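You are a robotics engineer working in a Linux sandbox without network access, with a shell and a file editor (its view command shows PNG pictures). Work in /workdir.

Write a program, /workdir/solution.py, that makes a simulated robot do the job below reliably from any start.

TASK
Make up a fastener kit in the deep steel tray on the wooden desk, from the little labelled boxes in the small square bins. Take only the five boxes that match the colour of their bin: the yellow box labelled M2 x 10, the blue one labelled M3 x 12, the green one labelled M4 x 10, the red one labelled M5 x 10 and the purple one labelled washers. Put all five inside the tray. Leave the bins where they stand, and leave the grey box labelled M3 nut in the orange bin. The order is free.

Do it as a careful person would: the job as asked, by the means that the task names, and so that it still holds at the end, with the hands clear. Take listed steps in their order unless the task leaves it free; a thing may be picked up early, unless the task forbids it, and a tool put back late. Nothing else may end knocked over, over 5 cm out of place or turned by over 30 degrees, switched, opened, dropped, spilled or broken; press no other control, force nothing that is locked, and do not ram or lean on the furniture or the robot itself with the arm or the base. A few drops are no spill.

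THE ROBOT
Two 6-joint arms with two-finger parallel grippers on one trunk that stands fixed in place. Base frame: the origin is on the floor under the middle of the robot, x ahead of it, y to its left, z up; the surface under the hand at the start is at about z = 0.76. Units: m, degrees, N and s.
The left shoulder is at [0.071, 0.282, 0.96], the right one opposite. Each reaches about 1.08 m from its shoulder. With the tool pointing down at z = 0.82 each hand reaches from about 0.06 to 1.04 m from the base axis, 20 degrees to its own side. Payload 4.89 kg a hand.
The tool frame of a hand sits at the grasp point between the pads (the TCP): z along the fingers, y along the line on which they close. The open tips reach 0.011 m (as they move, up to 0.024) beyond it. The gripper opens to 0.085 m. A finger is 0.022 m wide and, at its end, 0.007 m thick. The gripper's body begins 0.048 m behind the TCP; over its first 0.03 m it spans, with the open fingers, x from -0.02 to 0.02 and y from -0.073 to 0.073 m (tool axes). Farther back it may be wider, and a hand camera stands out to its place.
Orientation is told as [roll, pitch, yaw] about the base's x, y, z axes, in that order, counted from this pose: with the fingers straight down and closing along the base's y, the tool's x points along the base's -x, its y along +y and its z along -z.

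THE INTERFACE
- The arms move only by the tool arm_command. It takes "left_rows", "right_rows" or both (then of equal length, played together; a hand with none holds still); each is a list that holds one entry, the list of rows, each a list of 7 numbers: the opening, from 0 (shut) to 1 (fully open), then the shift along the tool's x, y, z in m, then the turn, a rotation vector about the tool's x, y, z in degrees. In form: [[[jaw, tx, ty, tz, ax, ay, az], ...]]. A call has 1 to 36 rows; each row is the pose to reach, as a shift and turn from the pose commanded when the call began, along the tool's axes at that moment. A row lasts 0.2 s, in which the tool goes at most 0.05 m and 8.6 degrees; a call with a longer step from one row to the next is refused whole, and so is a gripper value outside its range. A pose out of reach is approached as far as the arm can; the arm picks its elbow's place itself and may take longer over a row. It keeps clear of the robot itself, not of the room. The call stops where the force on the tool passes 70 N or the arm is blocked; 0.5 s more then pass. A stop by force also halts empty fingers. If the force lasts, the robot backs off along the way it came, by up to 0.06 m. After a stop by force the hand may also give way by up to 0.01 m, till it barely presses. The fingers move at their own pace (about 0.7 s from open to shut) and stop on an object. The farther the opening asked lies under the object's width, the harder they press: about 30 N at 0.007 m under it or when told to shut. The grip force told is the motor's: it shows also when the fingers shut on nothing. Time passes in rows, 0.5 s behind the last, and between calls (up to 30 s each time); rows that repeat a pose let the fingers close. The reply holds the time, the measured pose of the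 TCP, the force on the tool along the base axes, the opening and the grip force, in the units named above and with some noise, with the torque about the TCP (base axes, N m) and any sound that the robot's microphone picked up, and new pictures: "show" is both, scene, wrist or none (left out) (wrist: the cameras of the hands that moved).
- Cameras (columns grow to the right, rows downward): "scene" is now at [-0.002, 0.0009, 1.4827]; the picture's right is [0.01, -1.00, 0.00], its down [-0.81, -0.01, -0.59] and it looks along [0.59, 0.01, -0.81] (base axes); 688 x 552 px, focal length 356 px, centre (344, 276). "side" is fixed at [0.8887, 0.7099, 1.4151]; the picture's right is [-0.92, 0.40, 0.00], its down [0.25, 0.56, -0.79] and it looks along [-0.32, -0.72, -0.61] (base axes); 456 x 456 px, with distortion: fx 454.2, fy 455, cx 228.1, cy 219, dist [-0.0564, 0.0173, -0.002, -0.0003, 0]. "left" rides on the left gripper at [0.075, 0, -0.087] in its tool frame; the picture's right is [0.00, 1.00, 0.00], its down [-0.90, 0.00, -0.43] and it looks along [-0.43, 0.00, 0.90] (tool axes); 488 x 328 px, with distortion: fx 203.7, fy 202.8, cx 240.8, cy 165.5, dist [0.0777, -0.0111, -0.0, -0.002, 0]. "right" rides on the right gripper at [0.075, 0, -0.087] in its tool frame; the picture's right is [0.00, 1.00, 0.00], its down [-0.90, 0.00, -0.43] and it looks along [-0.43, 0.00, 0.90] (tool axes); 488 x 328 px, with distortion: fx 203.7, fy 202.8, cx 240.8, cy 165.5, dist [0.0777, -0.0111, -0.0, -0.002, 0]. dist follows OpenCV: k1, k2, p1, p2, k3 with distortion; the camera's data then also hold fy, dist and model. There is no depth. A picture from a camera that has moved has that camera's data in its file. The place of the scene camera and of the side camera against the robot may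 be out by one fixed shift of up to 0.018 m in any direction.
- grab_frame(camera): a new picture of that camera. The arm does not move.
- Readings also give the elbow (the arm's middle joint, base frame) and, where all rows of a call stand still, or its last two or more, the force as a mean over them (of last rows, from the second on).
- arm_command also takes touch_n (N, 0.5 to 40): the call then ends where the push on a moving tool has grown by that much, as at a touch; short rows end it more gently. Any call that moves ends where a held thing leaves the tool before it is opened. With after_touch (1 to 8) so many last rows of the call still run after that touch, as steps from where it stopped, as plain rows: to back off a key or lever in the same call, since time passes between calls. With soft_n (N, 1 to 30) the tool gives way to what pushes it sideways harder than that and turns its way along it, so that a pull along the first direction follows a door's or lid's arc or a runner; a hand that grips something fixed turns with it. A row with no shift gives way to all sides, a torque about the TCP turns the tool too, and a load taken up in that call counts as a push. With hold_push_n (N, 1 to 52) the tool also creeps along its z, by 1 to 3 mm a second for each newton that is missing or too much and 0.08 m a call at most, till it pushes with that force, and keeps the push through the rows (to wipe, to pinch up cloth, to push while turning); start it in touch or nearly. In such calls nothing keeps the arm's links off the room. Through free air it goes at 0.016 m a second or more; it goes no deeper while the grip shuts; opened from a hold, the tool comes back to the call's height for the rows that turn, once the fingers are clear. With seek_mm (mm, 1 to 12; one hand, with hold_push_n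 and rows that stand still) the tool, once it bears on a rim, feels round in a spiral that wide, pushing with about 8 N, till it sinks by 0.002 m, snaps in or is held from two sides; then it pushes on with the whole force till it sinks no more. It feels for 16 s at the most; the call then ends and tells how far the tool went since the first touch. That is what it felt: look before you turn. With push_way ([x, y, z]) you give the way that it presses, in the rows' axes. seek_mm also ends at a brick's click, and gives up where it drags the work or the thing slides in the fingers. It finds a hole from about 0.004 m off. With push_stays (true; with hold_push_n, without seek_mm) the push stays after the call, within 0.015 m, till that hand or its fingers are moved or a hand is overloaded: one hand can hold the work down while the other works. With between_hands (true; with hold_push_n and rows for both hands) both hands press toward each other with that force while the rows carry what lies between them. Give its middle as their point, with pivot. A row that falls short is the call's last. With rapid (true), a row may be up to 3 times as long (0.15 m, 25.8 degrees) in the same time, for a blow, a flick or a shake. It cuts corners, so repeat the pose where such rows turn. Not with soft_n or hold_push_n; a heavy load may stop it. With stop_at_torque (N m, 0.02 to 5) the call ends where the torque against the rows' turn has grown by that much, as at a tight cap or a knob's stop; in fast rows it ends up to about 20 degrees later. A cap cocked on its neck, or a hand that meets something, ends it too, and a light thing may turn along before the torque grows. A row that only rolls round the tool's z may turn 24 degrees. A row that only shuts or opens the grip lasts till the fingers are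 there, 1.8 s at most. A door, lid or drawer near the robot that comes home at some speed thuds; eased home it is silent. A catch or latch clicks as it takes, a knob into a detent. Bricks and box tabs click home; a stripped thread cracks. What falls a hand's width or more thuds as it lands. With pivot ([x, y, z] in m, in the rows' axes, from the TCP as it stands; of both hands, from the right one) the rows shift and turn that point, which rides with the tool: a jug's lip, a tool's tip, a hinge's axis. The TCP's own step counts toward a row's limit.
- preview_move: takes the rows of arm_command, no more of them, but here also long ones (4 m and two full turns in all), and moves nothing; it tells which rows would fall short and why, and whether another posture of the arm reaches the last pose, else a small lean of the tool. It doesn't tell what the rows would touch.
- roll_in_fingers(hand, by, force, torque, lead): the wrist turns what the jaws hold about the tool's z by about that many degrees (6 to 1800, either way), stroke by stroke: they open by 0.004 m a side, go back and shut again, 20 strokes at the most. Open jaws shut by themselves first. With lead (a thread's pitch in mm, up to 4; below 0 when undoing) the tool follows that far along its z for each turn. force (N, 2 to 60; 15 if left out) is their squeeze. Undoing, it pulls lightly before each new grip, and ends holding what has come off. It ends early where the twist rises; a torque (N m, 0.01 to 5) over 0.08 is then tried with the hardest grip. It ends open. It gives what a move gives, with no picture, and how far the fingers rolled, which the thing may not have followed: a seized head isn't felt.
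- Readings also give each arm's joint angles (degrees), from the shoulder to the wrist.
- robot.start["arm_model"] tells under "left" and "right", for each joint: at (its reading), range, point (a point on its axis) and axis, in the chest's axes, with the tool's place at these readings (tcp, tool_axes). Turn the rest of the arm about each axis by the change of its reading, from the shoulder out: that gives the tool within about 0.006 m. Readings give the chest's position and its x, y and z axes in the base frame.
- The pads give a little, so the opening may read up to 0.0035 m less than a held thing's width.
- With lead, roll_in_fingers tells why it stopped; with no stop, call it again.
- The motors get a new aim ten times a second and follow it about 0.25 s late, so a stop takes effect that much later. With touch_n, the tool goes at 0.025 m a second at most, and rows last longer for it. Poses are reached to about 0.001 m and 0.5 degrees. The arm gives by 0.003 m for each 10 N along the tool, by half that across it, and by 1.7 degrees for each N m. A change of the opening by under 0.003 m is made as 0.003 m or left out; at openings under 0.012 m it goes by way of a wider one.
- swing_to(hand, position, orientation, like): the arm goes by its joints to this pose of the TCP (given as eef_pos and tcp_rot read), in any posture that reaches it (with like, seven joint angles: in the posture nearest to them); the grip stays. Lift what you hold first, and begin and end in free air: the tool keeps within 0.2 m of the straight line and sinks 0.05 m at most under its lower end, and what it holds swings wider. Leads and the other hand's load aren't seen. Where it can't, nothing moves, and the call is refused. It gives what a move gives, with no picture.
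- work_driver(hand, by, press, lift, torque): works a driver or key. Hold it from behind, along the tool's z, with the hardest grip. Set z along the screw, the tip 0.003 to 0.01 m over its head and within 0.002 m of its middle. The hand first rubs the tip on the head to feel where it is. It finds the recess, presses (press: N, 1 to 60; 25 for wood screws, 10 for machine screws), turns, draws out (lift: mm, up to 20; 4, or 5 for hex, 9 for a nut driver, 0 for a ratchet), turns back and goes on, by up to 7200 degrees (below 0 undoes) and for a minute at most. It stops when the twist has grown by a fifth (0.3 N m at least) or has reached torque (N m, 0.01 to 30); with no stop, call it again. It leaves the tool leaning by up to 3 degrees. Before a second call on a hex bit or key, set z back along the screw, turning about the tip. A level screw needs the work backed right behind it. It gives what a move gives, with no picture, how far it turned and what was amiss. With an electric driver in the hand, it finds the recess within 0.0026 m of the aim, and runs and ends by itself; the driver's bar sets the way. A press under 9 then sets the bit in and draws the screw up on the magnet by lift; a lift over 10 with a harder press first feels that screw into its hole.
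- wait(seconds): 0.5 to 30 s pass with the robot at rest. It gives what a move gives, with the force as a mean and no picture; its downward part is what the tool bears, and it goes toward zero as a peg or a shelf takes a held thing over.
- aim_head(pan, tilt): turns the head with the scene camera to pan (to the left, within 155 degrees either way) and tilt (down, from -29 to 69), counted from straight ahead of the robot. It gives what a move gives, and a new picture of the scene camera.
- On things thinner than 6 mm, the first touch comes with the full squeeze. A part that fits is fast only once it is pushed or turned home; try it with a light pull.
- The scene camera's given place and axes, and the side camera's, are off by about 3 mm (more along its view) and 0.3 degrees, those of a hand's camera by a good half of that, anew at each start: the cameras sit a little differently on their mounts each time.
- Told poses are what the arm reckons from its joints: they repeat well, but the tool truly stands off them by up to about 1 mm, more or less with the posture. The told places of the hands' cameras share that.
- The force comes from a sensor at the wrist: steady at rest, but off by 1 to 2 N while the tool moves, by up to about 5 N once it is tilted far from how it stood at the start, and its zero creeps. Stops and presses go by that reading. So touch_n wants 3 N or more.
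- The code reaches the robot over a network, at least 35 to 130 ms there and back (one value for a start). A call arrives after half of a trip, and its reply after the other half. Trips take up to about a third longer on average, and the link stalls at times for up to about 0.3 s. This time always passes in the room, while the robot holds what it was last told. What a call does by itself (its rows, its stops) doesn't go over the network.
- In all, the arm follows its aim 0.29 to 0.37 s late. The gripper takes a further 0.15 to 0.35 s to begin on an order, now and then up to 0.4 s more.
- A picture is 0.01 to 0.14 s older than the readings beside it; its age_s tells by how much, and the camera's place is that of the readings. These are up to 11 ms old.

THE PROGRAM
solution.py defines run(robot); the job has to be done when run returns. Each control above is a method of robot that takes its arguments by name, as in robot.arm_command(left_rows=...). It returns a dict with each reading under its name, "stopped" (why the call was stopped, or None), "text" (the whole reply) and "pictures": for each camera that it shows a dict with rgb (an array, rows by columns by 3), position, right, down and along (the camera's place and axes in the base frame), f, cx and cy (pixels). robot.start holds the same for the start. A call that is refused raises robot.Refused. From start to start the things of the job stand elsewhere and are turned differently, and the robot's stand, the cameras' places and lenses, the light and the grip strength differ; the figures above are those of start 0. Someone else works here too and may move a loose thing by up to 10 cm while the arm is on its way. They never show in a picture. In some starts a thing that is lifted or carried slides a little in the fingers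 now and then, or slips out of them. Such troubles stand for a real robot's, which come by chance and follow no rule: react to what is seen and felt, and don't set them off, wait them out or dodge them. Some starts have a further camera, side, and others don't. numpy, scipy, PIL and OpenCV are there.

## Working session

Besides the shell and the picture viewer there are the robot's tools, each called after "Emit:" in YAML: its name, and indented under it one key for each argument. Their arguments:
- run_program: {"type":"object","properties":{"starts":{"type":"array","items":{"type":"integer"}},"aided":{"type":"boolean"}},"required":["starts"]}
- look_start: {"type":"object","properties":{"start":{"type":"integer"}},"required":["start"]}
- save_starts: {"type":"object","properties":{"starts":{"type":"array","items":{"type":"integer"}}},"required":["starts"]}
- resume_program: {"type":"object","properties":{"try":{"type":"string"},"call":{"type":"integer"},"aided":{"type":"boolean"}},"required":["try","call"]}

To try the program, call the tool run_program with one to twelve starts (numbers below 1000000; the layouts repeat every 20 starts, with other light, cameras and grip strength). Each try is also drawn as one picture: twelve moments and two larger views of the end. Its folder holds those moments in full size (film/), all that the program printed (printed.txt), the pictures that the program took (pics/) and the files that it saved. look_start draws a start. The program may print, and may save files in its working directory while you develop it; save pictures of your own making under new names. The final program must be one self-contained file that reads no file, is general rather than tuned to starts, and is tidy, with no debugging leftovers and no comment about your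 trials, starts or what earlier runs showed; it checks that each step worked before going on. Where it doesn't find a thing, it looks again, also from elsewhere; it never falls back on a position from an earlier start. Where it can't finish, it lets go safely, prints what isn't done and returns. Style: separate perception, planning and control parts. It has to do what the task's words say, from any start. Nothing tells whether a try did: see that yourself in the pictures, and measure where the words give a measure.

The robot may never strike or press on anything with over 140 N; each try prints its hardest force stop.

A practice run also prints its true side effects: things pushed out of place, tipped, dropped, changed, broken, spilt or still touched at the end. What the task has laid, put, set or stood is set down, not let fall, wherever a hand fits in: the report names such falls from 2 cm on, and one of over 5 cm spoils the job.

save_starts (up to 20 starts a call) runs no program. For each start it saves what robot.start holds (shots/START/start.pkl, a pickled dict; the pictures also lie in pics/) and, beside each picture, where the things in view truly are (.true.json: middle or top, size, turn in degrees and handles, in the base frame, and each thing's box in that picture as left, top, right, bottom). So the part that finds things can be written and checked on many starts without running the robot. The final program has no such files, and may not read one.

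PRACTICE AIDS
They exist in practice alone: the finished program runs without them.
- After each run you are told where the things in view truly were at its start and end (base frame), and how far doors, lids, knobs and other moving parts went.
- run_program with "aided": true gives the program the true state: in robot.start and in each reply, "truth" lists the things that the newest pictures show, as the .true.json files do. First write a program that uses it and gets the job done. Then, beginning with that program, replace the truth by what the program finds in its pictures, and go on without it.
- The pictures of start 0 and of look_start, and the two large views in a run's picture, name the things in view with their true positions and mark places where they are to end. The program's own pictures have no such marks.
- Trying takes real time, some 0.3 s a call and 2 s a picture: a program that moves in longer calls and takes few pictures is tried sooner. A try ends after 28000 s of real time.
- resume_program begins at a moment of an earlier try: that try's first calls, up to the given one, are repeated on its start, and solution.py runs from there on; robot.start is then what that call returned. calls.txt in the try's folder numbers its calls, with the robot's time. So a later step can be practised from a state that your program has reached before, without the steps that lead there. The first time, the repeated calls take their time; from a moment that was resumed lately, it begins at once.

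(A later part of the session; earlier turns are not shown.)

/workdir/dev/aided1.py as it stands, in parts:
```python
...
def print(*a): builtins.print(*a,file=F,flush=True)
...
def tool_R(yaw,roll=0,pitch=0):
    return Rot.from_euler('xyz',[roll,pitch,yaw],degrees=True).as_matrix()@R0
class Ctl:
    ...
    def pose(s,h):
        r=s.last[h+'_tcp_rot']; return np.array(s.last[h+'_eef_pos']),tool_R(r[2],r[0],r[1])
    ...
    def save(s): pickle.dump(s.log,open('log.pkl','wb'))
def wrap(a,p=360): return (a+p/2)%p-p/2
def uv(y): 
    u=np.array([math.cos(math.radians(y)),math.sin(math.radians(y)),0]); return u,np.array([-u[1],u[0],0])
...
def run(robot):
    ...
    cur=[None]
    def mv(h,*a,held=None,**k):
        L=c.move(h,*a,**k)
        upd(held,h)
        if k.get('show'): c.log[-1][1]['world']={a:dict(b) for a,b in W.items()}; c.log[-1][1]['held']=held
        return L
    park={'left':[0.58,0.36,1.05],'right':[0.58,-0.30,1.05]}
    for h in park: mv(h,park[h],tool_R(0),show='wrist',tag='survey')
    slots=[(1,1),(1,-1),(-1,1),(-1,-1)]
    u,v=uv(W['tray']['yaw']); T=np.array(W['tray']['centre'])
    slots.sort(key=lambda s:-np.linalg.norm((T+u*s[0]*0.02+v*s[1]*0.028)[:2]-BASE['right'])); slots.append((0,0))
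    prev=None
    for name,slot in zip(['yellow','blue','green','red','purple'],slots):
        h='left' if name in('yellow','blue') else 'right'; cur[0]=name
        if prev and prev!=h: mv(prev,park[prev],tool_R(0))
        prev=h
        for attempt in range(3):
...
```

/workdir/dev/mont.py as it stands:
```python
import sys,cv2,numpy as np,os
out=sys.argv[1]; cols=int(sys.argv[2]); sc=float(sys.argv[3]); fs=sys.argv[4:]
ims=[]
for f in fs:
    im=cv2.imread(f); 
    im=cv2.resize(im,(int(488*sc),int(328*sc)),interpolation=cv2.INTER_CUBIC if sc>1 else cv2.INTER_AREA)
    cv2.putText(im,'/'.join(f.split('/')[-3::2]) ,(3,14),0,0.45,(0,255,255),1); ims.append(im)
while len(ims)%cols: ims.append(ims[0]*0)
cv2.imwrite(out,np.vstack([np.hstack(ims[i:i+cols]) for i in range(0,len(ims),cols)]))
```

View /workdir/pics/m_scene_a.png

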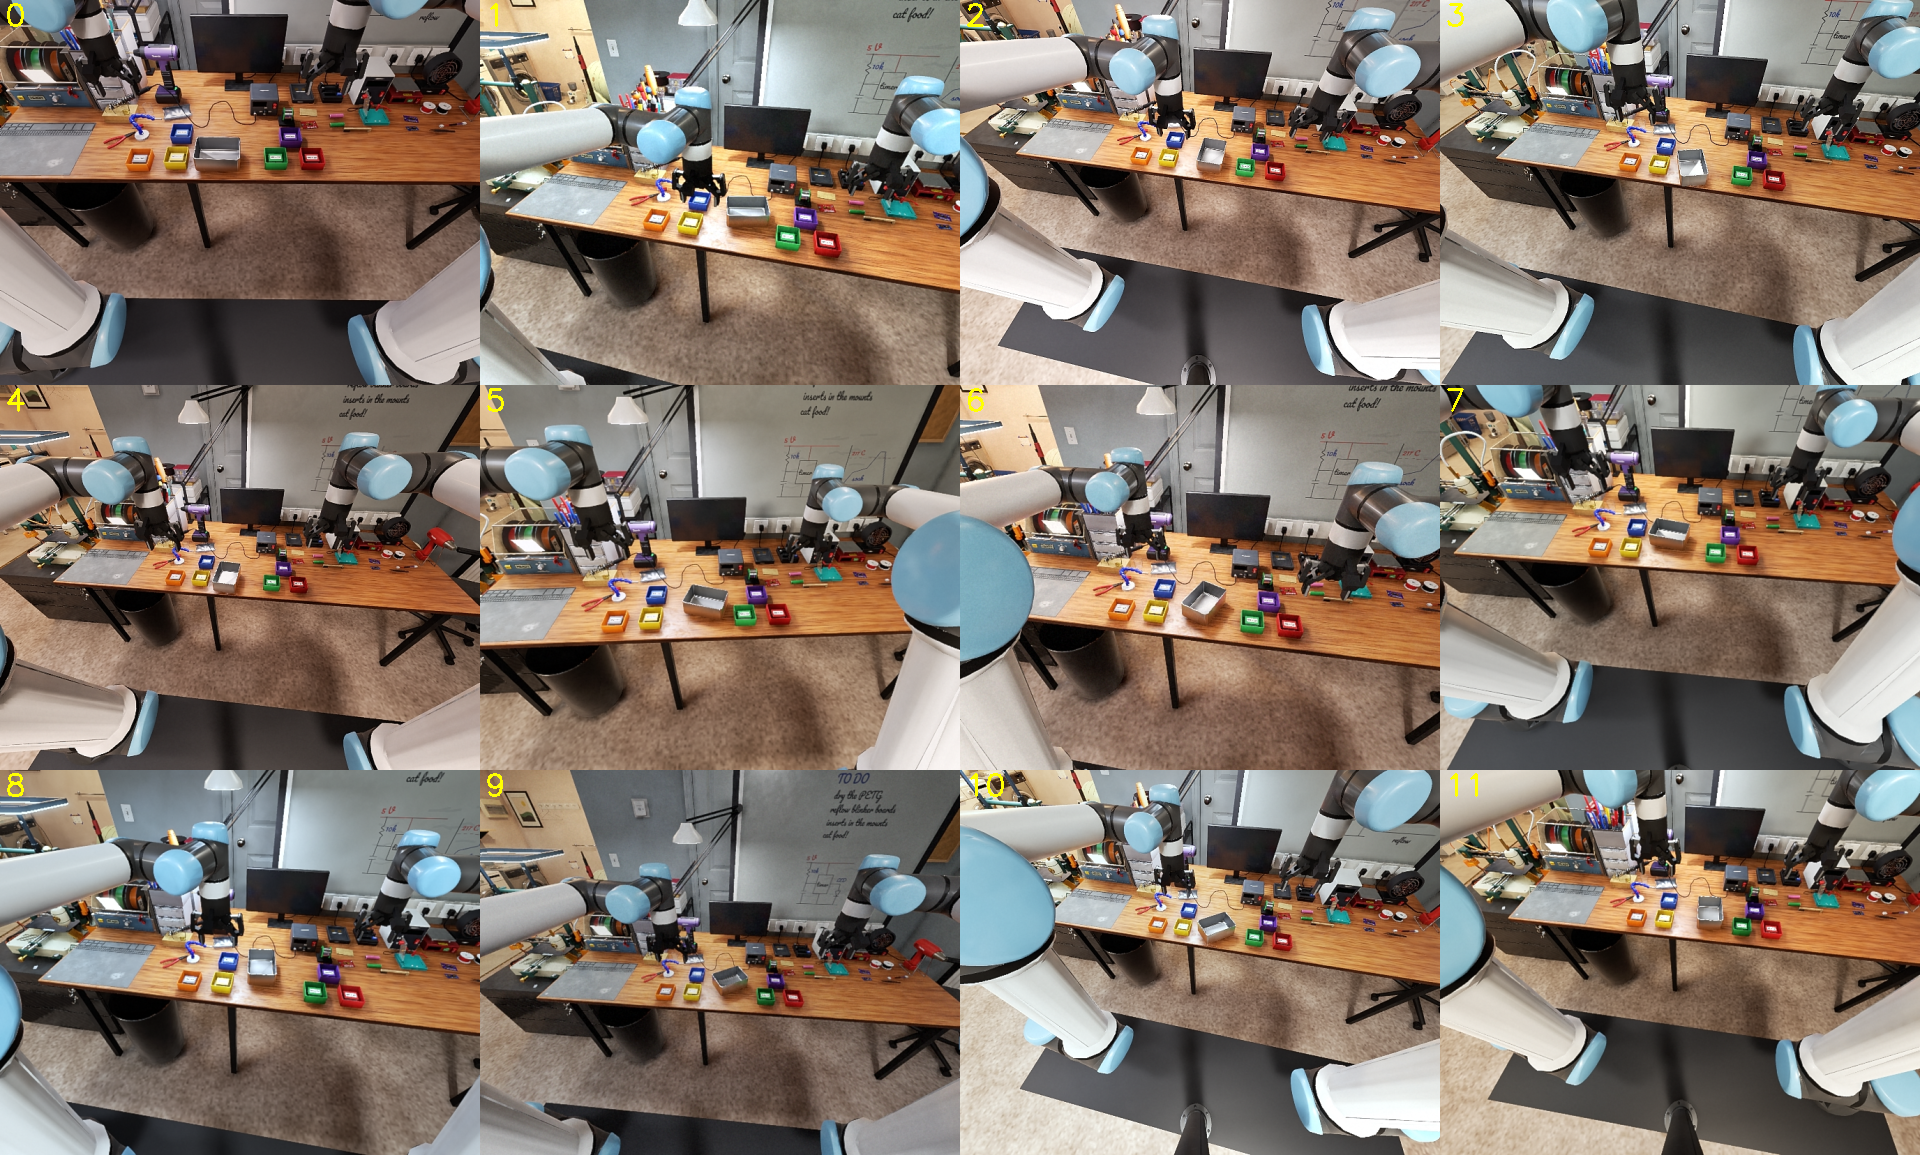

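View /workdir/pics/m.png

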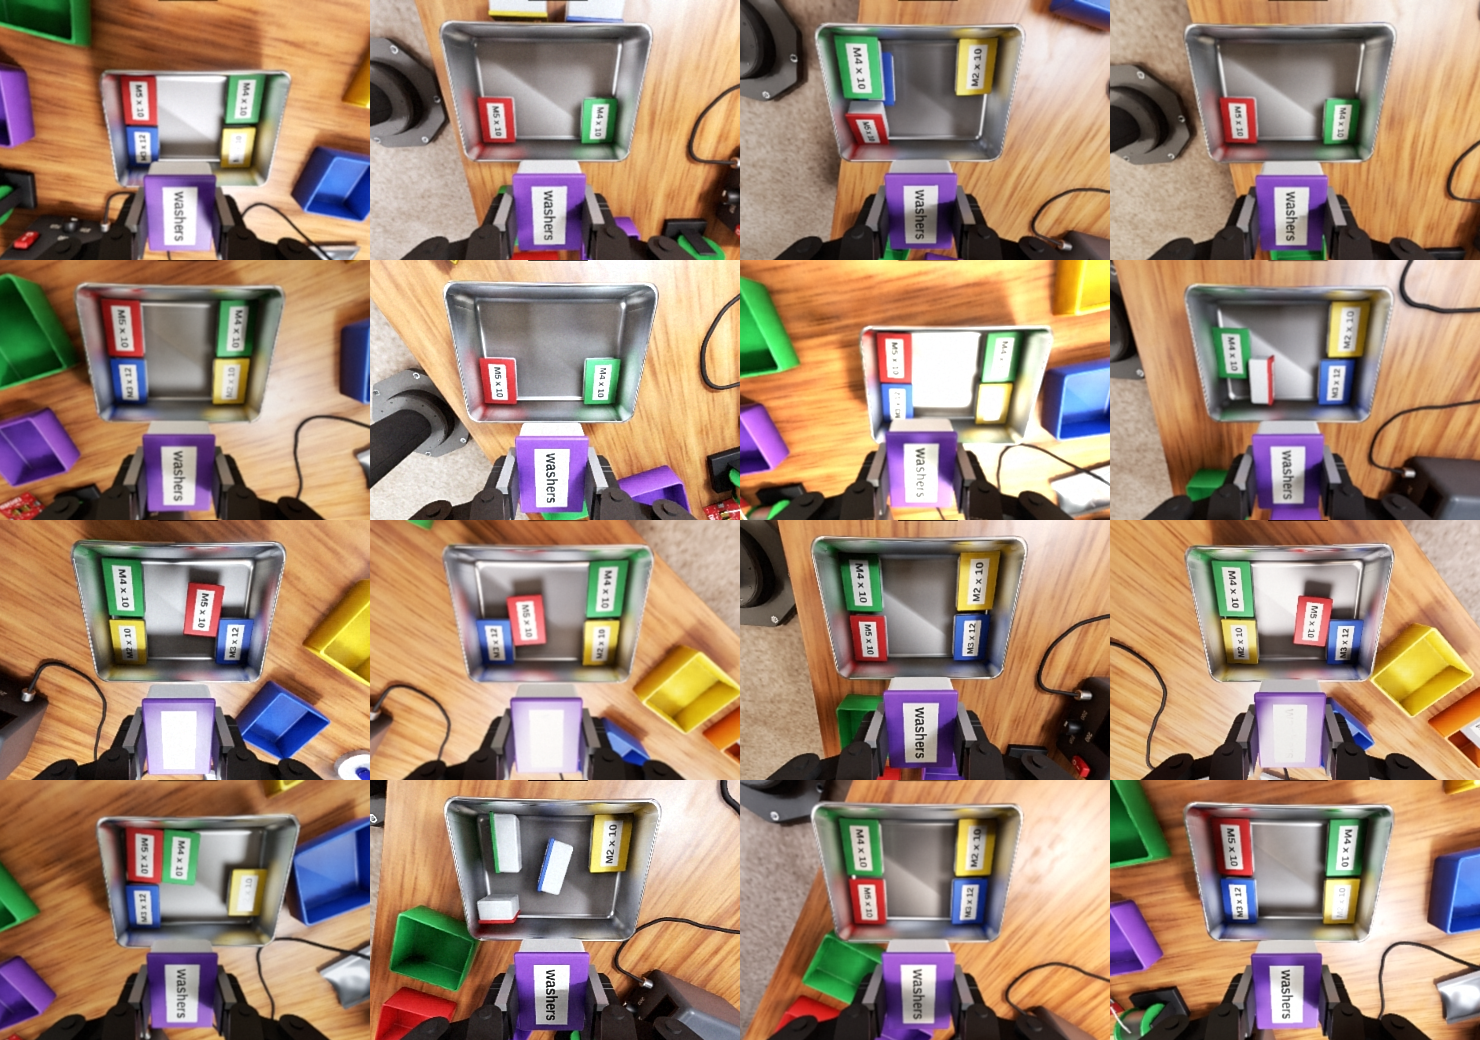

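```bash
cd /workdir && grep -h MOVED runs/005_*/detail.txt | head -0; python - <<'E'
src=open('dev/aided1.py').read()
head=src[:src.index("    slots=[(1,1)")]
open('dev/aidedhead.py','w').write(head)
body='''
    import sys
    P_=lambda *a: builtins.print(*a)
    def rel(name):
        T=np.array(W['tray']['centre']); u,v=uv(W['tray']['yaw']); b=np.array(W[name]['centre'])
        return [round(float((b-T)@u),4),round(float((b-T)@v),4),b[2],round(wrap(W[name]['yaw']-W['tray']['yaw']-90,180),1),W[name]['tilt'],'tray',W['tray']['centre'][:2],W['tray']['yaw']]
    def binof(name): 
        bs=[t for t in c.last['truth'] if t['name']=='printed bin']; t=min(bs,key=lambda t:np.linalg.norm(np.array(t['centre'])-W[name]['centre'])); return t['centre'],t['yaw']
    def drag(h,name,path,yaw,force,mode):
        b=np.array(W[name]['centre'])
        mv(h,[b[0],b[1],0.88],tool_R(yaw),w=0.0,show='wrist',tag='dlook')
        b=np.array(W[name]['centre'])
        mv(h,[b[0],b[1],0.825],tool_R(yaw),show='wrist',tag='dnear')
        L=mv(h,[b[0],b[1],0.807],touch_n=3,step=0.002,tag='touch')
        z=L[h+'_eef_pos'][2]
        L=mv(h,hold=3,tag='rest'); P_(' touch z',z,L.get(h+'_mean force'),L[h+'_eef_pos'][2])
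        for (q,dy) in path:
            yaw+=dy
            kw={'hold_push_n':force} if mode=='force' else {}
            L=mv(h,[q[0],q[1],c.pose(h)[0][2]],tool_R(yaw),step=0.006,astep=4,show='wrist',tag='drag',**kw)
            P_('  drag',mode,force,'tcp',L[h+'_eef_pos'],'F',L[h+'_wrist_force'],L['stopped'],'box-tcp',np.round(np.array(W[name]['centre'])-L[h+'_eef_pos'],4)[:2],rel(name))
        p=c.pose(h)[0]; mv(h,[p[0],p[1],0.88],show='wrist',tag='dup')
        P_('  after',rel(name),W[name]['centre'],W[name]['yaw'],binof(name))
    # in the bin
    h='left'; name='yellow'; cur[0]=name
    b=np.array(W[name]['centre']); P_('bin',binof(name),b)
    drag(h,name,[(b+[0.012,0.005,0],0)],90,4,'pos')
    drag(h,name,[(b,0)],90,4,'force')
    for name,slot,mode,force in(('yellow',(1,1),'pos',4),('blue',(1,-1),'force',4)):
        cur[0]=name
        b=np.array(W[name]['centre']); yaw=W[name]['yaw']%180
        mv(h,[b[0],b[1],0.88],tool_R(yaw),w=0.044,show='wrist',tag='look')
        mv(h,[b[0],b[1],0.83]); mv(h,[b[0],b[1],b[2]+0.016],touch_n=5); mv(h,w=0.0,hold=2); mv(h,[b[0],b[1],0.89])
        T=np.array(W['tray']['centre']); ty=W['tray']['yaw']; u,v=uv(ty); yaw=wrap(ty-90,180)
        mv(h,[T[0],T[1],0.89],tool_R(yaw),show='wrist',held=name)
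        mv(h,[T[0],T[1],0.785],touch_n=4,show='wrist',held=name,tag='set')
        mv(h,w=0.045,hold=2); mv(h,[T[0],T[1],0.88],show='wrist')
        P_(name,rel(name))
        drag(h,name,[(T,30),(T,-30),(T+v*slot[1]*0.029,0),(T+v*slot[1]*0.029+u*slot[0]*0.060,0),(T+v*slot[1]*0.034+u*slot[0]*0.067,0)],yaw,force,mode)
    mv(h,park[h],tool_R(0),show='both',tag='end')
    for t,L in c.log:
        L.pop('text',None)
    c.save()
'''
open('solution.py','w').write(head+body)
E
grep -h -B1 MOVED runs/005_start{8,9,10,12,13,14}/detail.txt | grep -A1 -E "^ *(SLOT|pushdown|after)" | head -0
python - <<'E'
import re,glob
for f in sorted(glob.glob('/workdir/runs/005_*/detail.txt')):
    L=open(f).read().splitlines()
    for i,l in enumerate(L):
        if 'MOVED' in l and i>0 and (L[i-1].startswith('after') or L[i-1].startswith('pushdown')): print(f.split('/')[-2],L[i-1][:22],l)
E
```

```text
005_start10 after right t 128.6 go    MOVED red [0.686, 0.032, 0.776] 37.0 -> [0.704, 0.056, 0.776] 37.0 0 t 131.1
005_start12 after right t 128.8 go    MOVED red [0.709, 0.019, 0.776] 42.0 -> [0.739, 0.024, 0.776] 44.0 0 t 131.3
005_start13 after left t 25.1 goal    MOVED yellow [0.785, 0.076, 0.776] 163.0 -> [0.778, 0.105, 0.776] 163.0 0 t 27.4
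005_start14 after left t 62.1 goal    MOVED blue [0.801, -0.008, 0.776] 115.0 -> [0.744, 0.004, 0.776] 116.0 0 t 64.2
005_start14 pushdown right t 96.5     MOVED green [0.723, 0.016, 0.783] -65.0 -> [0.718, 0.014, 0.783] -66.0 89 t 98.2
005_start8 after right t 98.3 goa    MOVED green [0.766, 0.061, 0.776] -85.0 -> [0.754, 0.045, 0.776] -87.0 0 t 100.6
005_start8 pushdown right t 102.7    MOVED green [0.754, 0.045, 0.776] -87.0 -> [0.748, 0.037, 0.776] -87.0 0 t 102.7
005_start8 pushdown right t 131.5    MOVED red [0.79, 0.011, 0.783] -85.0 -> [0.829, 0.009, 0.776] 95.0 0 t 132.6
005_start9 after right t 127.1 go    MOVED red [0.736, 0.0, 0.776] 31.0 -> [0.764, -0.012, 0.776] 31.0 0 t 129.3
```

Emit:
run_program:
  starts: [1,5]
  aided: true

```text
start 1: the program ran to its end; ended at 98 s after 53 calls; force stops 0; side effects: none; picture: runs/006_start1/film.png
truly, at the start (base frame, m): screw box middle [0.68, 0.29, 0.776], turned -90.0 degrees; ultrasonic tank middle [0.778, 0.076, 0.795], turned -79.0 degrees; screw box middle [0.82, 0.29, 0.776], turned -90.0 degrees; screw box middle [0.68, -0.09, 0.776], turned -90.0 degrees; screw box middle [0.68, -0.23, 0.776], turned -90.0 degrees; washer box middle [0.8, -0.16, 0.776], turned -90.0 degrees; nut box middle [0.67, 0.43, 0.776], turned -90.0 degrees; printed bin middle [0.68, -0.23, 0.78], turned -90.0 degrees; printed bin middle [0.68, 0.29, 0.78], turned -90.0 degrees; printed bin middle [0.68, -0.09, 0.78], turned -90.0 degrees; printed bin middle [0.8, -0.16, 0.78], turned -90.0 degrees; printed bin middle [0.67, 0.43, 0.78], turned -90.0 degrees; driver board middle [0.905, -0.26, 0.764], turned -82.0 degrees; printed bin middle [0.82, 0.29, 0.78], turned -90.0 degrees; lithium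 cell middle [0.898, -0.381, 0.769], turned -85.0 degrees; solder reel middle [0.912, -0.16, 0.796], turned -90.0 degrees
truly, at the end (base frame, m): screw box middle [0.782, 0.074, 0.776], turned -170.0 degrees; ultrasonic tank middle [0.78, 0.073, 0.795], turned -78.0 degrees; screw box middle [0.766, 0.016, 0.783], turned -170.0 degrees; screw box middle [0.68, -0.09, 0.776], turned -90.0 degrees; screw box middle [0.68, -0.23, 0.776], turned -90.0 degrees; washer box middle [0.8, -0.16, 0.776], turned -90.0 degrees; nut box middle [0.67, 0.43, 0.776], turned -90.0 degrees; printed bin middle [0.67, 0.43, 0.78], turned -90.0 degrees; printed bin middle [0.68, -0.23, 0.78], turned -90.0 degrees; printed bin middle [0.68, 0.29, 0.78], turned -90.0 degrees; printed bin middle [0.68, -0.09, 0.78], turned -90.0 degrees; printed bin middle [0.82, 0.29, 0.78], turned -90.0 degrees; printed bin middle [0.8, -0.16, 0.78], turned -90.0 degrees; gooseneck holder middle [0.843, 0.439, 0.801], turned -90.0 degrees; needle-nose pliers middle [0.806, 0.548, 0.765], turned -140.0 degrees; soldering iron middle [0.941, 0.513, 0.869], turned -6.0 degrees
truly, parts that move: soldering station heat dial turns from 0 (shut) to 180 (open) degrees: 0 at the start, 0 to 0 on the way, 0 at the end; soldering station power switch turns from -12 (shut) to 12 (open) degrees: -12 at the start, -12 to -12 on the way, -12 at the end
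, 0.87] 0.8114
  drag force 4 tcp [0.68, 0.29, 0.8113] F [-0.5, -0.8, 3.2] None box-tcp [0.    0.001] [-0.2297, -0.0552, np.float64(0.776), 78.0, 0, 'tray', [0.778, 0.076], -79.0]
  after [-0.2297, -0.0552, np.float64(0.776), 78.0, 0, 'tray', [0.778, 0.076], -79.0] [0.68, 0.291, 0.776] -91.0 ([0.68, 0.29, 0.78], -90.0)
yellow [0.001, -0.0002, np.float64(0.776), 0.0, 0, 'tray', [0.778, 0.076], -79.0]
 touch z 0.8111 [-1.03, 0.41, 1.01] 0.8111
  drag pos 4 tcp [0.778, 0.0753, 0.8113] F [-0.1, 0.5, 0.6] None box-tcp [ 0.     -0.0003] [0.001, -0.0002, np.float64(0.776), 0.0, 0, 'tray', [0.778, 0.076], -79.0]
  drag pos 4 tcp [0.778, 0.0761, 0.811] F [-0.5, 0.6, 0.7] None box-tcp [ 0.     -0.0011] [0.001, -0.0002, np.float64(0.776), 0.0, 0, 'tray', [0.778, 0.076], -79.0]
  drag pos 4 tcp [0.8063, 0.0818, 0.8111] F [-0.9, 0.2, 0.5] None box-tcp [-0.0263 -0.0068] [0.0014, 0.0018, np.float64(0.776), 0.0, 0, 'tray', [0.778, 0.076], -79.0]
  drag pos 4 tcp [0.8178, 0.0226, 0.8108] F [-1.0, 1.3, 0.5] None box-tcp [-0.0378  0.0524] [0.0014, 0.0018, np.float64(0.776), 0.0, 0, 'tray', [0.778, 0.076], -79.0]
  drag pos 4 tcp [0.8246, 0.0178, 0.8125] F [-0.9, 2.0, 2.7] None box-tcp [-0.0416  0.0542] [0.0016, 0.0027, np.float64(0.776), -1.0, 0, 'tray', [0.78, 0.073], -78.0]
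  after [0.0016, 0.0027, np.float64(0.776), -1.0, 0, 'tray', [0.78, 0.073], -78.0] [0.783, 0.072, 0.776] -169.0 ([0.68, -0.09, 0.78], -90.0)
blue [0.0, 0.0, np.float64(0.8), 0.0, 0, 'tray', [0.78, 0.073], -78.0]
 touch z 0.8351 [-0.29, 1.38, 1.51] 0.8352
  drag force 4 tcp [0.78, 0.0735, 0.835] F [0.0, 1.5, 3.9] None box-tcp [ 0.001  -0.0015] [0.0012, 0.0008, np.float64(0.8), 1.0, 0, 'tray', [0.78, 0.073], -78.0]
  drag force 4 tcp [0.7792, 0.072, 0.835] F [-0.4, 0.2, 3.3] None box-tcp [0.0018 0.    ] [0.0012, 0.0008, np.float64(0.8), 1.0, 0, 'tray', [0.78, 0.073], -78.0]
  drag force 4 tcp [0.7528, 0.0674, 0.8355] F [1.6, 0.7, 3.8] None box-tcp [0.0062 0.0006] [0.0005, -0.0216, np.float64(0.8), 1.0, 3, 'tray', [0.78, 0.073], -78.0]
  drag force 4 tcp [0.764, 0.0087, 0.8305] F [-0.8, 1.2, 1.5] None box-tcp [0.002  0.0073] [0.0528, -0.0255, np.float64(0.783), -2.0, 87, 'tray', [0.78, 0.073], -78.0]
  drag force 4 tcp [0.7601, 0.0002, 0.829] F [-0.1, 1.3, 1.1] None box-tcp [0.0059 0.0158] [0.0528, -0.0255, np.float64(0.783), -2.0, 87, 'tray', [0.78, 0.073], -78.0]
  after [0.0528, -0.0255, np.float64(0.783), -2.0, 87, 'tray', [0.78, 0.073], -78.0] [0.766, 0.016, 0.783] -170.0 ([0.68, -0.09, 0.78], -90.0)

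start 5: the program ran to its end; ended at 97 s after 53 calls; force stops 0; side effects: none; picture: runs/006_start5/film.png
truly, at the start (base frame, m): screw box middle [0.68, 0.24, 0.776], turned -90.0 degrees; ultrasonic tank middle [0.749, 0.018, 0.795], turned 72.0 degrees; screw box middle [0.82, 0.24, 0.776], turned -90.0 degrees; screw box middle [0.68, -0.14, 0.776], turned -90.0 degrees; screw box middle [0.68, -0.28, 0.776], turned -90.0 degrees; washer box middle [0.8, -0.21, 0.776], turned -90.0 degrees; nut box middle [0.67, 0.38, 0.776], turned -90.0 degrees; printed bin middle [0.68, -0.28, 0.78], turned -90.0 degrees; printed bin middle [0.8, -0.21, 0.78], turned -90.0 degrees; printed bin middle [0.68, -0.14, 0.78], turned -90.0 degrees; driver board middle [0.905, -0.31, 0.764], turned -82.0 degrees; lithium cell middle [0.898, -0.431, 0.769], turned -85.0 degrees; flux brush middle [0.865, -0.51, 0.769], turned -90.0 degrees; solder reel middle [0.912, -0.21, 0.796], turned -90.0 degrees; printed bin middle [0.68, 0.24, 0.78], turned -90.0 degrees; test cradle clamp middle [0.95, -0.543, 0.847], turned to 105.0 degrees (shut 0.0, open 105.0)
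truly, at the end (base frame, m): screw box middle [0.739, 0.023, 0.776], turned 160.0 degrees; ultrasonic tank middle [0.748, 0.022, 0.795], turned 72.0 degrees; screw box middle [0.791, 0.056, 0.783], turned 154.0 degrees; screw box middle [0.68, -0.14, 0.776], turned -90.0 degrees; screw box middle [0.68, -0.28, 0.776], turned -90.0 degrees; washer box middle [0.8, -0.21, 0.776], turned -90.0 degrees; nut box middle [0.67, 0.38, 0.776], turned -90.0 degrees; printed bin middle [0.67, 0.38, 0.78], turned -90.0 degrees; printed bin middle [0.68, -0.28, 0.78], turned -90.0 degrees; printed bin middle [0.68, 0.24, 0.78], turned -90.0 degrees; printed bin middle [0.68, -0.14, 0.78], turned -90.0 degrees; printed bin middle [0.8, -0.21, 0.78], turned -90.0 degrees; gooseneck holder middle [0.843, 0.389, 0.801], turned -90.0 degrees; printed bin middle [0.82, 0.24, 0.78], turned -90.0 degrees; needle-nose pliers middle [0.806, 0.498, 0.765], turned -140.0 degrees; soldering iron middle [0.941, 0.463, 0.869], turned -6.0 degrees
truly, parts that move: test cradle clamp turns from 0 (shut) to 105 (open) degrees: 105 at the start, 105 to 105 on the way, 105 at the end; soldering station heat dial turns from 0 (shut) to 180 (open) degrees: 0 at the start, 0 to 0 on the way, 0 at the end; soldering station power switch turns from -12 (shut) to 12 (open) degrees: -12 at the start, -12 to -12 on the way, -12 at the end
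 -90.0)
 touch z 0.8122 [-0.04, 0.01, 0.68] 0.8122
  drag force 4 tcp [0.6801, 0.24, 0.8122] F [-0.5, 0.4, 3.2] None box-tcp [-0.0001  0.    ] [0.1898, 0.1342, np.float64(0.776), -72.0, 0, 'tray', [0.749, 0.018], 72.0]
  after [0.1898, 0.1342, np.float64(0.776), -72.0, 0, 'tray', [0.749, 0.018], 72.0] [0.68, 0.24, 0.776] -90.0 ([0.68, 0.24, 0.78], -90.0)
yellow [0.0, 0.0, np.float64(0.776), 0.0, 0, 'tray', [0.749, 0.018], 72.0]
 touch z 0.8119 [0.2, 0.24, 0.6] 0.8119
  drag pos 4 tcp [0.7491, 0.0178, 0.8119] F [0.0, -0.4, -0.1] None box-tcp [-0.0001  0.0002] [0.0, 0.0, np.float64(0.776), 0.0, 0, 'tray', [0.749, 0.018], 72.0]
  drag pos 4 tcp [0.7487, 0.0181, 0.812] F [0.0, -0.2, 0.2] None box-tcp [ 0.0003 -0.0001] [0.0, 0.0, np.float64(0.776), 0.0, 0, 'tray', [0.749, 0.018], 72.0]
  drag pos 4 tcp [0.7219, 0.0272, 0.8122] F [0.4, -0.3, 0.0] None box-tcp [ 0.0201 -0.0072] [-0.0003, 0.0073, np.float64(0.776), 0.0, 0, 'tray', [0.749, 0.018], 72.0]
  drag pos 4 tcp [0.7399, 0.0843, 0.8118] F [0.0, -0.8, 0.0] None box-tcp [ 0.0021 -0.0633] [0.0007, 0.0076, np.float64(0.776), 0.0, 0, 'tray', [0.749, 0.018], 72.0]
  drag pos 4 tcp [0.737, 0.092, 0.8133] F [-0.7, -2.0, 4.6] None box-tcp [ 0.005 -0.068] [0.0, 0.0063, np.float64(0.776), 0.0, 0, 'tray', [0.748, 0.022], 72.0]
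  after [0.001, 0.0066, np.float64(0.776), 0.0, 0, 'tray', [0.748, 0.022], 72.0] [0.742, 0.025, 0.776] 162.0 ([0.68, -0.14, 0.78], -90.0)
blue [0.0, 0.0, np.float64(0.8), 0.0, 0, 'tray', [0.748, 0.022], 72.0]
 touch z 0.8359 [0.0, 0.2, 2.75] 0.8361
  drag force 4 tcp [0.7482, 0.0221, 0.836] F [-0.6, 0.6, 5.5] None box-tcp [-0.0002 -0.0001] [0.0, 0.0, np.float64(0.8), 1.0, 0, 'tray', [0.748, 0.022], 72.0]
  drag force 4 tcp [0.7476, 0.0223, 0.836] F [0.5, 0.2, 3.5] None box-tcp [ 0.0004 -0.0003] [0.0, 0.0, np.float64(0.8), 1.0, 0, 'tray', [0.748, 0.022], 72.0]
  drag force 4 tcp [0.7762, 0.0126, 0.8362] F [0.4, 0.2, 4.0] None box-tcp [-0.0012 -0.0006] [-0.0012, -0.0288, np.float64(0.799), 1.0, 7, 'tray', [0.748, 0.022], 72.0]
  drag force 4 tcp [0.7943, 0.07, 0.828] F [-0.1, -0.1, 0.1] None box-tcp [-0.0033 -0.014 ] [0.0456, -0.0304, np.float64(0.783), -8.0, 87, 'tray', [0.748, 0.022], 72.0]
  drag force 4 tcp [0.801, 0.0751, 0.8254] F [-0.3, 0.0, 0.0] None box-tcp [-0.01   -0.0191] [0.0456, -0.0304, np.float64(0.783), -8.0, 87, 'tray', [0.748, 0.022], 72.0]
  after [0.0456, -0.0304, np.float64(0.783), -8.0, 87, 'tray', [0.748, 0.022], 72.0] [0.791, 0.056, 0.783] 154.0 ([0.82, 0.24, 0.78], -90.0)
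```

```bash
cd /workdir && head -8 runs/006_start1/printed.txt | cut -c1-260; python - <<'E'
s=open('solution.py').read()
s=s.replace("P_=lambda *a: builtins.print(*a)","G=open('drag.txt','w'); P_=lambda *a: builtins.print(*a,file=G,flush=True)")
s=s.replace("def drag(h,name,path,yaw,force,mode):","def drag(h,name,path,yaw,force,mode,w=0.018):")
s=s.replace("tool_R(yaw),w=0.0,show='wrist',tag='dlook'","tool_R(yaw),w=w,show='wrist',tag='dlook'")
s=s.replace("""    drag(h,name,[(b+[0.012,0.005,0],0)],90,4,'pos')
    drag(h,name,[(b,0)],90,4,'force')""","""    drag(h,name,[(b+[0.016,0.005,0],0),(b+[0.008,0.002,0],20)],90,4,'force')
    drag(h,name,[(b,-20)],110,4,'force')""")
s=s.replace("(('yellow',(1,1),'pos',4),('blue',(1,-1),'force',4))","(('yellow',(1,1),'force',4),('blue',(1,-1),'force',7))")
s=s.replace("        L=mv(h,hold=3,tag='rest')","        L=mv(h,hold=3,tag='rest',hold_push_n=force)")
s=s.replace("b[2],round","float(b[2]),round")
open('solution.py','w').write(s)
E
```

```text
bin ([0.68, 0.29, 0.78], -90.0) [0.68  0.29  0.776]
 touch z 0.8112 [-0.42, 0.0, 1.46] 0.8113
  drag pos 4 tcp [0.6916, 0.2953, 0.8116] F [-1.4, 0.2, 0.5] None box-tcp [-0.0106 -0.0053] [-0.2286, -0.0544, np.float64(0.776), 79.0, 0, 'tray', [0.778, 0.076], -79.0]
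  after [-0.2286, -0.0544, np.float64(0.776), 79.0, 0, 'tray', [0.778, 0.076], -79.0] [0.681, 0.29, 0.776] -90.0 ([0.68, 0.29, 0.78], -90.0)
 touch z 0.8114 [-0.33, 0.62, 0.87] 0.8114
  drag force 4 tcp [0.68, 0.29, 0.8113] F [-0.5, -0.8, 3.2] None box-tcp [0.    0.001] [-0.2297, -0.0552, np.float64(0.776), 78.0, 0, 'tray', [0.778, 0.076], -79.0]
  after [-0.2297, -0.0552, np.float64(0.776), 78.0, 0, 'tray', [0.778, 0.076], -79.0] [0.68, 0.291, 0.776] -91.0 ([0.68, 0.29, 0.78], -90.0)
yellow [0.001, -0.0002, np.float64(0.776), 0.0, 0, 'tray', [0.778, 0.076], -79.0]
```

Emit:
run_program:
  starts: [1,5]
  aided: true

```text
start 1: the program ran to its end; ended at 102 s after 54 calls; force stops 0; side effects: none; picture: runs/007_start1/film.png
truly, at the start (base frame, m): screw box middle [0.68, 0.29, 0.776], turned -90.0 degrees; ultrasonic tank middle [0.778, 0.076, 0.795], turned -79.0 degrees; screw box middle [0.82, 0.29, 0.776], turned -90.0 degrees; screw box middle [0.68, -0.09, 0.776], turned -90.0 degrees; screw box middle [0.68, -0.23, 0.776], turned -90.0 degrees; washer box middle [0.8, -0.16, 0.776], turned -90.0 degrees; nut box middle [0.67, 0.43, 0.776], turned -90.0 degrees; printed bin middle [0.68, -0.23, 0.78], turned -90.0 degrees; printed bin middle [0.68, 0.29, 0.78], turned -90.0 degrees; printed bin middle [0.68, -0.09, 0.78], turned -90.0 degrees; printed bin middle [0.8, -0.16, 0.78], turned -90.0 degrees; printed bin middle [0.67, 0.43, 0.78], turned -90.0 degrees; driver board middle [0.905, -0.26, 0.764], turned -82.0 degrees; printed bin middle [0.82, 0.29, 0.78], turned -90.0 degrees; lithium cell middle [0.898, -0.381, 0.769], turned -85.0 degrees; solder reel middle [0.912, -0.16, 0.796], turned -90.0 degrees
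truly, at the end (base frame, m): screw box middle [0.824, 0.002, 0.776], turned -170.0 degrees; ultrasonic tank middle [0.784, 0.046, 0.795], turned -78.0 degrees; screw box middle [0.768, -0.013, 0.776], turned -164.0 degrees; screw box middle [0.68, -0.09, 0.776], turned -90.0 degrees; screw box middle [0.68, -0.23, 0.776], turned -90.0 degrees; washer box middle [0.8, -0.16, 0.776], turned -90.0 degrees; nut box middle [0.67, 0.43, 0.776], turned -90.0 degrees; printed bin middle [0.67, 0.43, 0.78], turned -90.0 degrees; printed bin middle [0.68, 0.29, 0.78], turned -90.0 degrees; printed bin middle [0.68, -0.23, 0.78], turned -90.0 degrees; printed bin middle [0.68, -0.09, 0.78], turned -90.0 degrees; printed bin middle [0.82, 0.29, 0.78], turned -90.0 degrees; printed bin middle [0.8, -0.16, 0.78], turned -90.0 degrees; gooseneck holder middle [0.843, 0.439, 0.801], turned -90.0 degrees; needle-nose pliers middle [0.806, 0.548, 0.765], turned -140.0 degrees; soldering iron middle [0.941, 0.513, 0.869], turned -6.0 degrees
truly, parts that move: soldering station heat dial turns from 0 (shut) to 180 (open) degrees: 0 at the start, 0 to 0 on the way, 0 at the end; soldering station power switch turns from -12 (shut) to 12 (open) degrees: -12 at the start, -12 to -12 on the way, -12 at the end

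start 5: the program ran to its end; ended at 102 s after 54 calls; force stops 0; side effects: none; picture: runs/007_start5/film.png
truly, at the start (base frame, m): screw box middle [0.68, 0.24, 0.776], turned -90.0 degrees; ultrasonic tank middle [0.749, 0.018, 0.795], turned 72.0 degrees; screw box middle [0.82, 0.24, 0.776], turned -90.0 degrees; screw box middle [0.68, -0.14, 0.776], turned -90.0 degrees; screw box middle [0.68, -0.28, 0.776], turned -90.0 degrees; washer box middle [0.8, -0.21, 0.776], turned -90.0 degrees; nut box middle [0.67, 0.38, 0.776], turned -90.0 degrees; printed bin middle [0.68, -0.28, 0.78], turned -90.0 degrees; printed bin middle [0.8, -0.21, 0.78], turned -90.0 degrees; printed bin middle [0.68, -0.14, 0.78], turned -90.0 degrees; driver board middle [0.905, -0.31, 0.764], turned -82.0 degrees; lithium cell middle [0.898, -0.431, 0.769], turned -85.0 degrees; flux brush middle [0.865, -0.51, 0.769], turned -90.0 degrees; solder reel middle [0.912, -0.21, 0.796], turned -90.0 degrees; printed bin middle [0.68, 0.24, 0.78], turned -90.0 degrees; test cradle clamp middle [0.95, -0.543, 0.847], turned to 105.0 degrees (shut 0.0, open 105.0)
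truly, at the end (base frame, m): screw box middle [0.748, 0.105, 0.776], turned 167.0 degrees; ultrasonic tank middle [0.758, 0.045, 0.795], turned 71.0 degrees; screw box middle [0.803, 0.083, 0.776], turned 158.0 degrees; screw box middle [0.68, -0.14, 0.776], turned -90.0 degrees; screw box middle [0.68, -0.28, 0.776], turned -90.0 degrees; washer box middle [0.8, -0.21, 0.776], turned -90.0 degrees; nut box middle [0.67, 0.38, 0.776], turned -90.0 degrees; printed bin middle [0.67, 0.38, 0.78], turned -90.0 degrees; printed bin middle [0.68, -0.28, 0.78], turned -90.0 degrees; printed bin middle [0.68, 0.24, 0.78], turned -90.0 degrees; printed bin middle [0.68, -0.14, 0.78], turned -90.0 degrees; printed bin middle [0.8, -0.21, 0.78], turned -90.0 degrees; gooseneck holder middle [0.843, 0.389, 0.801], turned -90.0 degrees; printed bin middle [0.82, 0.24, 0.78], turned -90.0 degrees; needle-nose pliers middle [0.806, 0.498, 0.765], turned -140.0 degrees; soldering iron middle [0.941, 0.463, 0.869], turned -6.0 degrees
truly, parts that move: test cradle clamp turns from 0 (shut) to 105 (open) degrees: 105 at the start, 105 to 105 on the way, 105 at the end; soldering station heat dial turns from 0 (shut) to 180 (open) degrees: 0 at the start, 0 to 0 on the way, 0 at the end; soldering station power switch turns from -12 (shut) to 12 (open) degrees: -12 at the start, -12 to -12 on the way, -12 at the end
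```

```bash
cd /workdir && cat runs/007_start1/drag.txt runs/007_start5/drag.txt | cut -c1-220
```

```text
bin ([0.68, 0.29, 0.78], -90.0) [0.68  0.29  0.776]
 touch z 0.8115 [-1.19, 0.35, 4.09] 0.8114
  drag force 4 tcp [0.6955, 0.2945, 0.8113] F [-3.2, 0.2, 6.3] None box-tcp [ 0.0005 -0.0005] [-0.2296, -0.0389, 0.776, 79.0, 0, 'tray', [0.778, 0.076], -79.0]
  drag force 4 tcp [0.6887, 0.2929, 0.8116] F [0.3, 1.1, 5.9] None box-tcp [ 0.0003 -0.0019] [-0.228, -0.0463, 0.776, -89.0, 0, 'tray', [0.778, 0.076], -79.0]
  after [-0.228, -0.0463, 0.776, -89.0, 0, 'tray', [0.778, 0.076], -79.0] [0.689, 0.291, 0.776] -78.0 ([0.68, 0.29, 0.78], -90.0)
 touch z 0.8115 [-1.54, 0.18, 4.47] 0.8114
  drag force 4 tcp [0.6798, 0.2902, 0.8113] F [0.7, 0.2, 2.9] None box-tcp [0.0012 0.0008] [-0.2296, -0.0542, 0.776, 75.0, 0, 'tray', [0.778, 0.076], -79.0]
  after [-0.2296, -0.0542, 0.776, 75.0, 0, 'tray', [0.778, 0.076], -79.0] [0.681, 0.291, 0.776] -94.0 ([0.68, 0.29, 0.78], -90.0)
yellow [0.001, -0.0002, 0.776, 0.0, 0, 'tray', [0.778, 0.076], -79.0]
 touch z 0.8115 [-0.56, 0.39, 3.67] 0.8114
  drag force 4 tcp [0.7785, 0.0759, 0.8115] F [-0.9, 1.9, 4.2] None box-tcp [-0.0005 -0.0019] [0.002, -0.0004, 0.776, 1.0, 0, 'tray', [0.778, 0.076], -79.0]
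  drag force 4 tcp [0.7777, 0.0762, 0.8113] F [-1.0, 0.6, 4.0] None box-tcp [ 0.0013 -0.0012] [0.0012, 0.0008, 0.776, -4.0, 0, 'tray', [0.778, 0.076], -79.0]
  drag force 4 tcp [0.8065, 0.0808, 0.8113] F [-2.3, 0.7, 4.3] None box-tcp [ 0.0015 -0.0018] [0.0028, 0.03, 0.776, -4.0, 0, 'tray', [0.778, 0.076], -79.0]
  drag force 4 tcp [0.8182, 0.0238, 0.8115] F [-0.6, 2.9, 3.4] None box-tcp [0.0008 0.0012] [0.0497, 0.0301, 0.776, -4.0, 0, 'tray', [0.78, 0.068], -79.0]
  drag force 4 tcp [0.8242, 0.0166, 0.8116] F [-1.7, 3.5, 4.8] None box-tcp [0.0008 0.0014] [0.0506, 0.0299, 0.776, -3.0, 0, 'tray', [0.786, 0.062], -79.0]
  after [0.0506, 0.0299, 0.776, -3.0, 0, 'tray', [0.786, 0.062], -79.0] [0.825, 0.018, 0.776] -172.0 ([0.8, -0.16, 0.78], -90.0)
blue [0.0047, 0.0032, 0.776, 2.0, 0, 'tray', [0.786, 0.062], -79.0]
 touch z 0.8113 [-1.49, 1.77, 6.65] 0.8113
  drag force 7 tcp [0.7875, 0.0624, 0.8114] F [1.5, 1.5, 6.7] None box-tcp [-0.0005 -0.0044] [0.0041, 0.0002, 0.776, 6.0, 0, 'tray', [0.786, 0.062], -79.0]
  drag force 7 tcp [0.785, 0.0611, 0.8112] F [-1.6, 1.1, 7.0] None box-tcp [ 0.003  -0.0031] [0.0043, 0.0012, 0.776, 5.0, 0, 'tray', [0.786, 0.062], -79.0]
  drag force 7 tcp [0.7591, 0.0572, 0.8113] F [2.5, 1.7, 7.5] None box-tcp [ 0.0029 -0.0032] [0.0033, -0.0251, 0.776, 4.0, 0, 'tray', [0.786, 0.062], -79.0]
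  drag force 7 tcp [0.7678, -0.0016, 0.8114] F [0.2, 4.0, 5.6] None box-tcp [ 0.0022 -0.0024] [0.0539, -0.0268, 0.776, 4.0, 0, 'tray', [0.786, 0.054], -79.0]
  drag force 7 tcp [0.7665, -0.01, 0.8112] F [2.3, 4.9, 7.6] None box-tcp [ 0.0025 -0.003 ] [0.0546, -0.0269, 0.776, 4.0, 0, 'tray', [0.784, 0.046], -78.0]
  after [0.0544, -0.0279, 0.776, 4.0, 0, 'tray', [0.784, 0.046], -78.0] [0.768, -0.013, 0.776] -164.0 ([0.68, -0.09, 0.78], -90.0)
bin ([0.68, 0.24, 0.78], -90.0) [0.68  0.24  0.776]
 touch z 0.8124 [-0.69, 0.05, 3.8] 0.8123
  drag force 4 tcp [0.6958, 0.2446, 0.8122] F [-1.9, -0.2, 5.0] None box-tcp [ 0.0002 -0.0006] [0.1986, 0.1202, 0.776, -72.0, 0, 'tray', [0.749, 0.018], 72.0]
  drag force 4 tcp [0.689, 0.2425, 0.8122] F [1.0, 0.3, 4.6] None box-tcp [0.001  0.0005] [0.1958, 0.1256, 0.776, -57.0, 0, 'tray', [0.749, 0.018], 72.0]
  after [0.1958, 0.1256, 0.776, -57.0, 0, 'tray', [0.749, 0.018], 72.0] [0.69, 0.243, 0.776] -75.0 ([0.68, 0.24, 0.78], -90.0)
 touch z 0.8122 [-0.27, 0.16, 4.46] 0.8122
  drag force 4 tcp [0.6804, 0.2404, 0.8124] F [1.0, 0.2, 3.2] None box-tcp [ 0.0006 -0.0004] [0.1901, 0.1333, 0.776, -71.0, 0, 'tray', [0.749, 0.018], 72.0]
  after [0.1901, 0.1333, 0.776, -71.0, 0, 'tray', [0.749, 0.018], 72.0] [0.681, 0.24, 0.776] -89.0 ([0.68, 0.24, 0.78], -90.0)
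yellow [0.0, 0.0, 0.776, 1.0, 0, 'tray', [0.749, 0.018], 72.0]
 touch z 0.8123 [0.46, -0.14, 3.92] 0.8123
  drag force 4 tcp [0.7484, 0.0184, 0.8124] F [-1.0, -0.4, 4.8] None box-tcp [ 0.0026 -0.0014] [-0.0003, -0.0022, 0.776, 4.0, 0, 'tray', [0.749, 0.018], 72.0]
  drag force 4 tcp [0.7492, 0.0177, 0.8122] F [-0.3, 0.1, 5.6] None box-tcp [ 0.0018 -0.0007] [-0.0003, -0.0022, 0.776, 4.0, 0, 'tray', [0.749, 0.018], 72.0]
  drag force 4 tcp [0.7222, 0.0269, 0.8121] F [1.8, -0.3, 2.7] None box-tcp [0.0028 0.0001] [0.0011, 0.0256, 0.776, 4.0, 0, 'tray', [0.749, 0.018], 72.0]
  drag force 4 tcp [0.7391, 0.0841, 0.8124] F [-1.2, -2.2, 3.7] None box-tcp [ 0.0019 -0.0011] [0.0519, 0.0274, 0.776, 4.0, 0, 'tray', [0.75, 0.025], 71.0]
  drag force 4 tcp [0.7375, 0.0919, 0.8129] F [0.6, -2.6, 4.1] None box-tcp [ 0.0015 -0.0019] [0.0516, 0.0283, 0.776, 4.0, 0, 'tray', [0.749, 0.032], 71.0]
  after [0.0506, 0.028, 0.776, 4.0, 0, 'tray', [0.749, 0.033], 71.0] [0.739, 0.09, 0.776] 165.0 ([0.68, 0.24, 0.78], -90.0)
blue [-0.0003, 0.0009, 0.776, 0.0, 0, 'tray', [0.749, 0.033], 71.0]
 touch z 0.8124 [-0.63, 0.9, 7.16] 0.8124
  drag force 7 tcp [0.7497, 0.0336, 0.8123] F [-0.1, 0.0, 5.9] None box-tcp [-0.0007 -0.0016] [0.0, 0.0, 0.776, 2.0, 0, 'tray', [0.749, 0.032], 71.0]
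  drag force 7 tcp [0.7485, 0.0327, 0.8123] F [1.4, -0.3, 6.2] None box-tcp [ 0.0015 -0.0007] [0.0003, -0.0009, 0.776, -3.0, 0, 'tray', [0.749, 0.032], 71.0]
  drag force 7 tcp [0.7767, 0.0237, 0.8122] F [-2.7, 1.6, 6.8] None box-tcp [ 0.0003 -0.0007] [0.0006, -0.0294, 0.776, -3.0, 0, 'tray', [0.749, 0.032], 71.0]
  drag force 7 tcp [0.7958, 0.0792, 0.8123] F [-1.4, -1.2, 7.3] None box-tcp [ 0.0002 -0.0012] [0.0503, -0.0292, 0.776, -3.0, 0, 'tray', [0.752, 0.04], 71.0]
  drag force 7 tcp [0.8023, 0.0843, 0.8124] F [-2.9, -3.2, 8.1] None box-tcp [ 0.0007 -0.0013] [0.0506, -0.0302, 0.776, -3.0, 0, 'tray', [0.758, 0.045], 71.0]
  after [0.0506, -0.0302, 0.776, -3.0, 0, 'tray', [0.758, 0.045], 71.0] [0.803, 0.083, 0.776] 158.0 ([0.82, 0.24, 0.78], -90.0)
```

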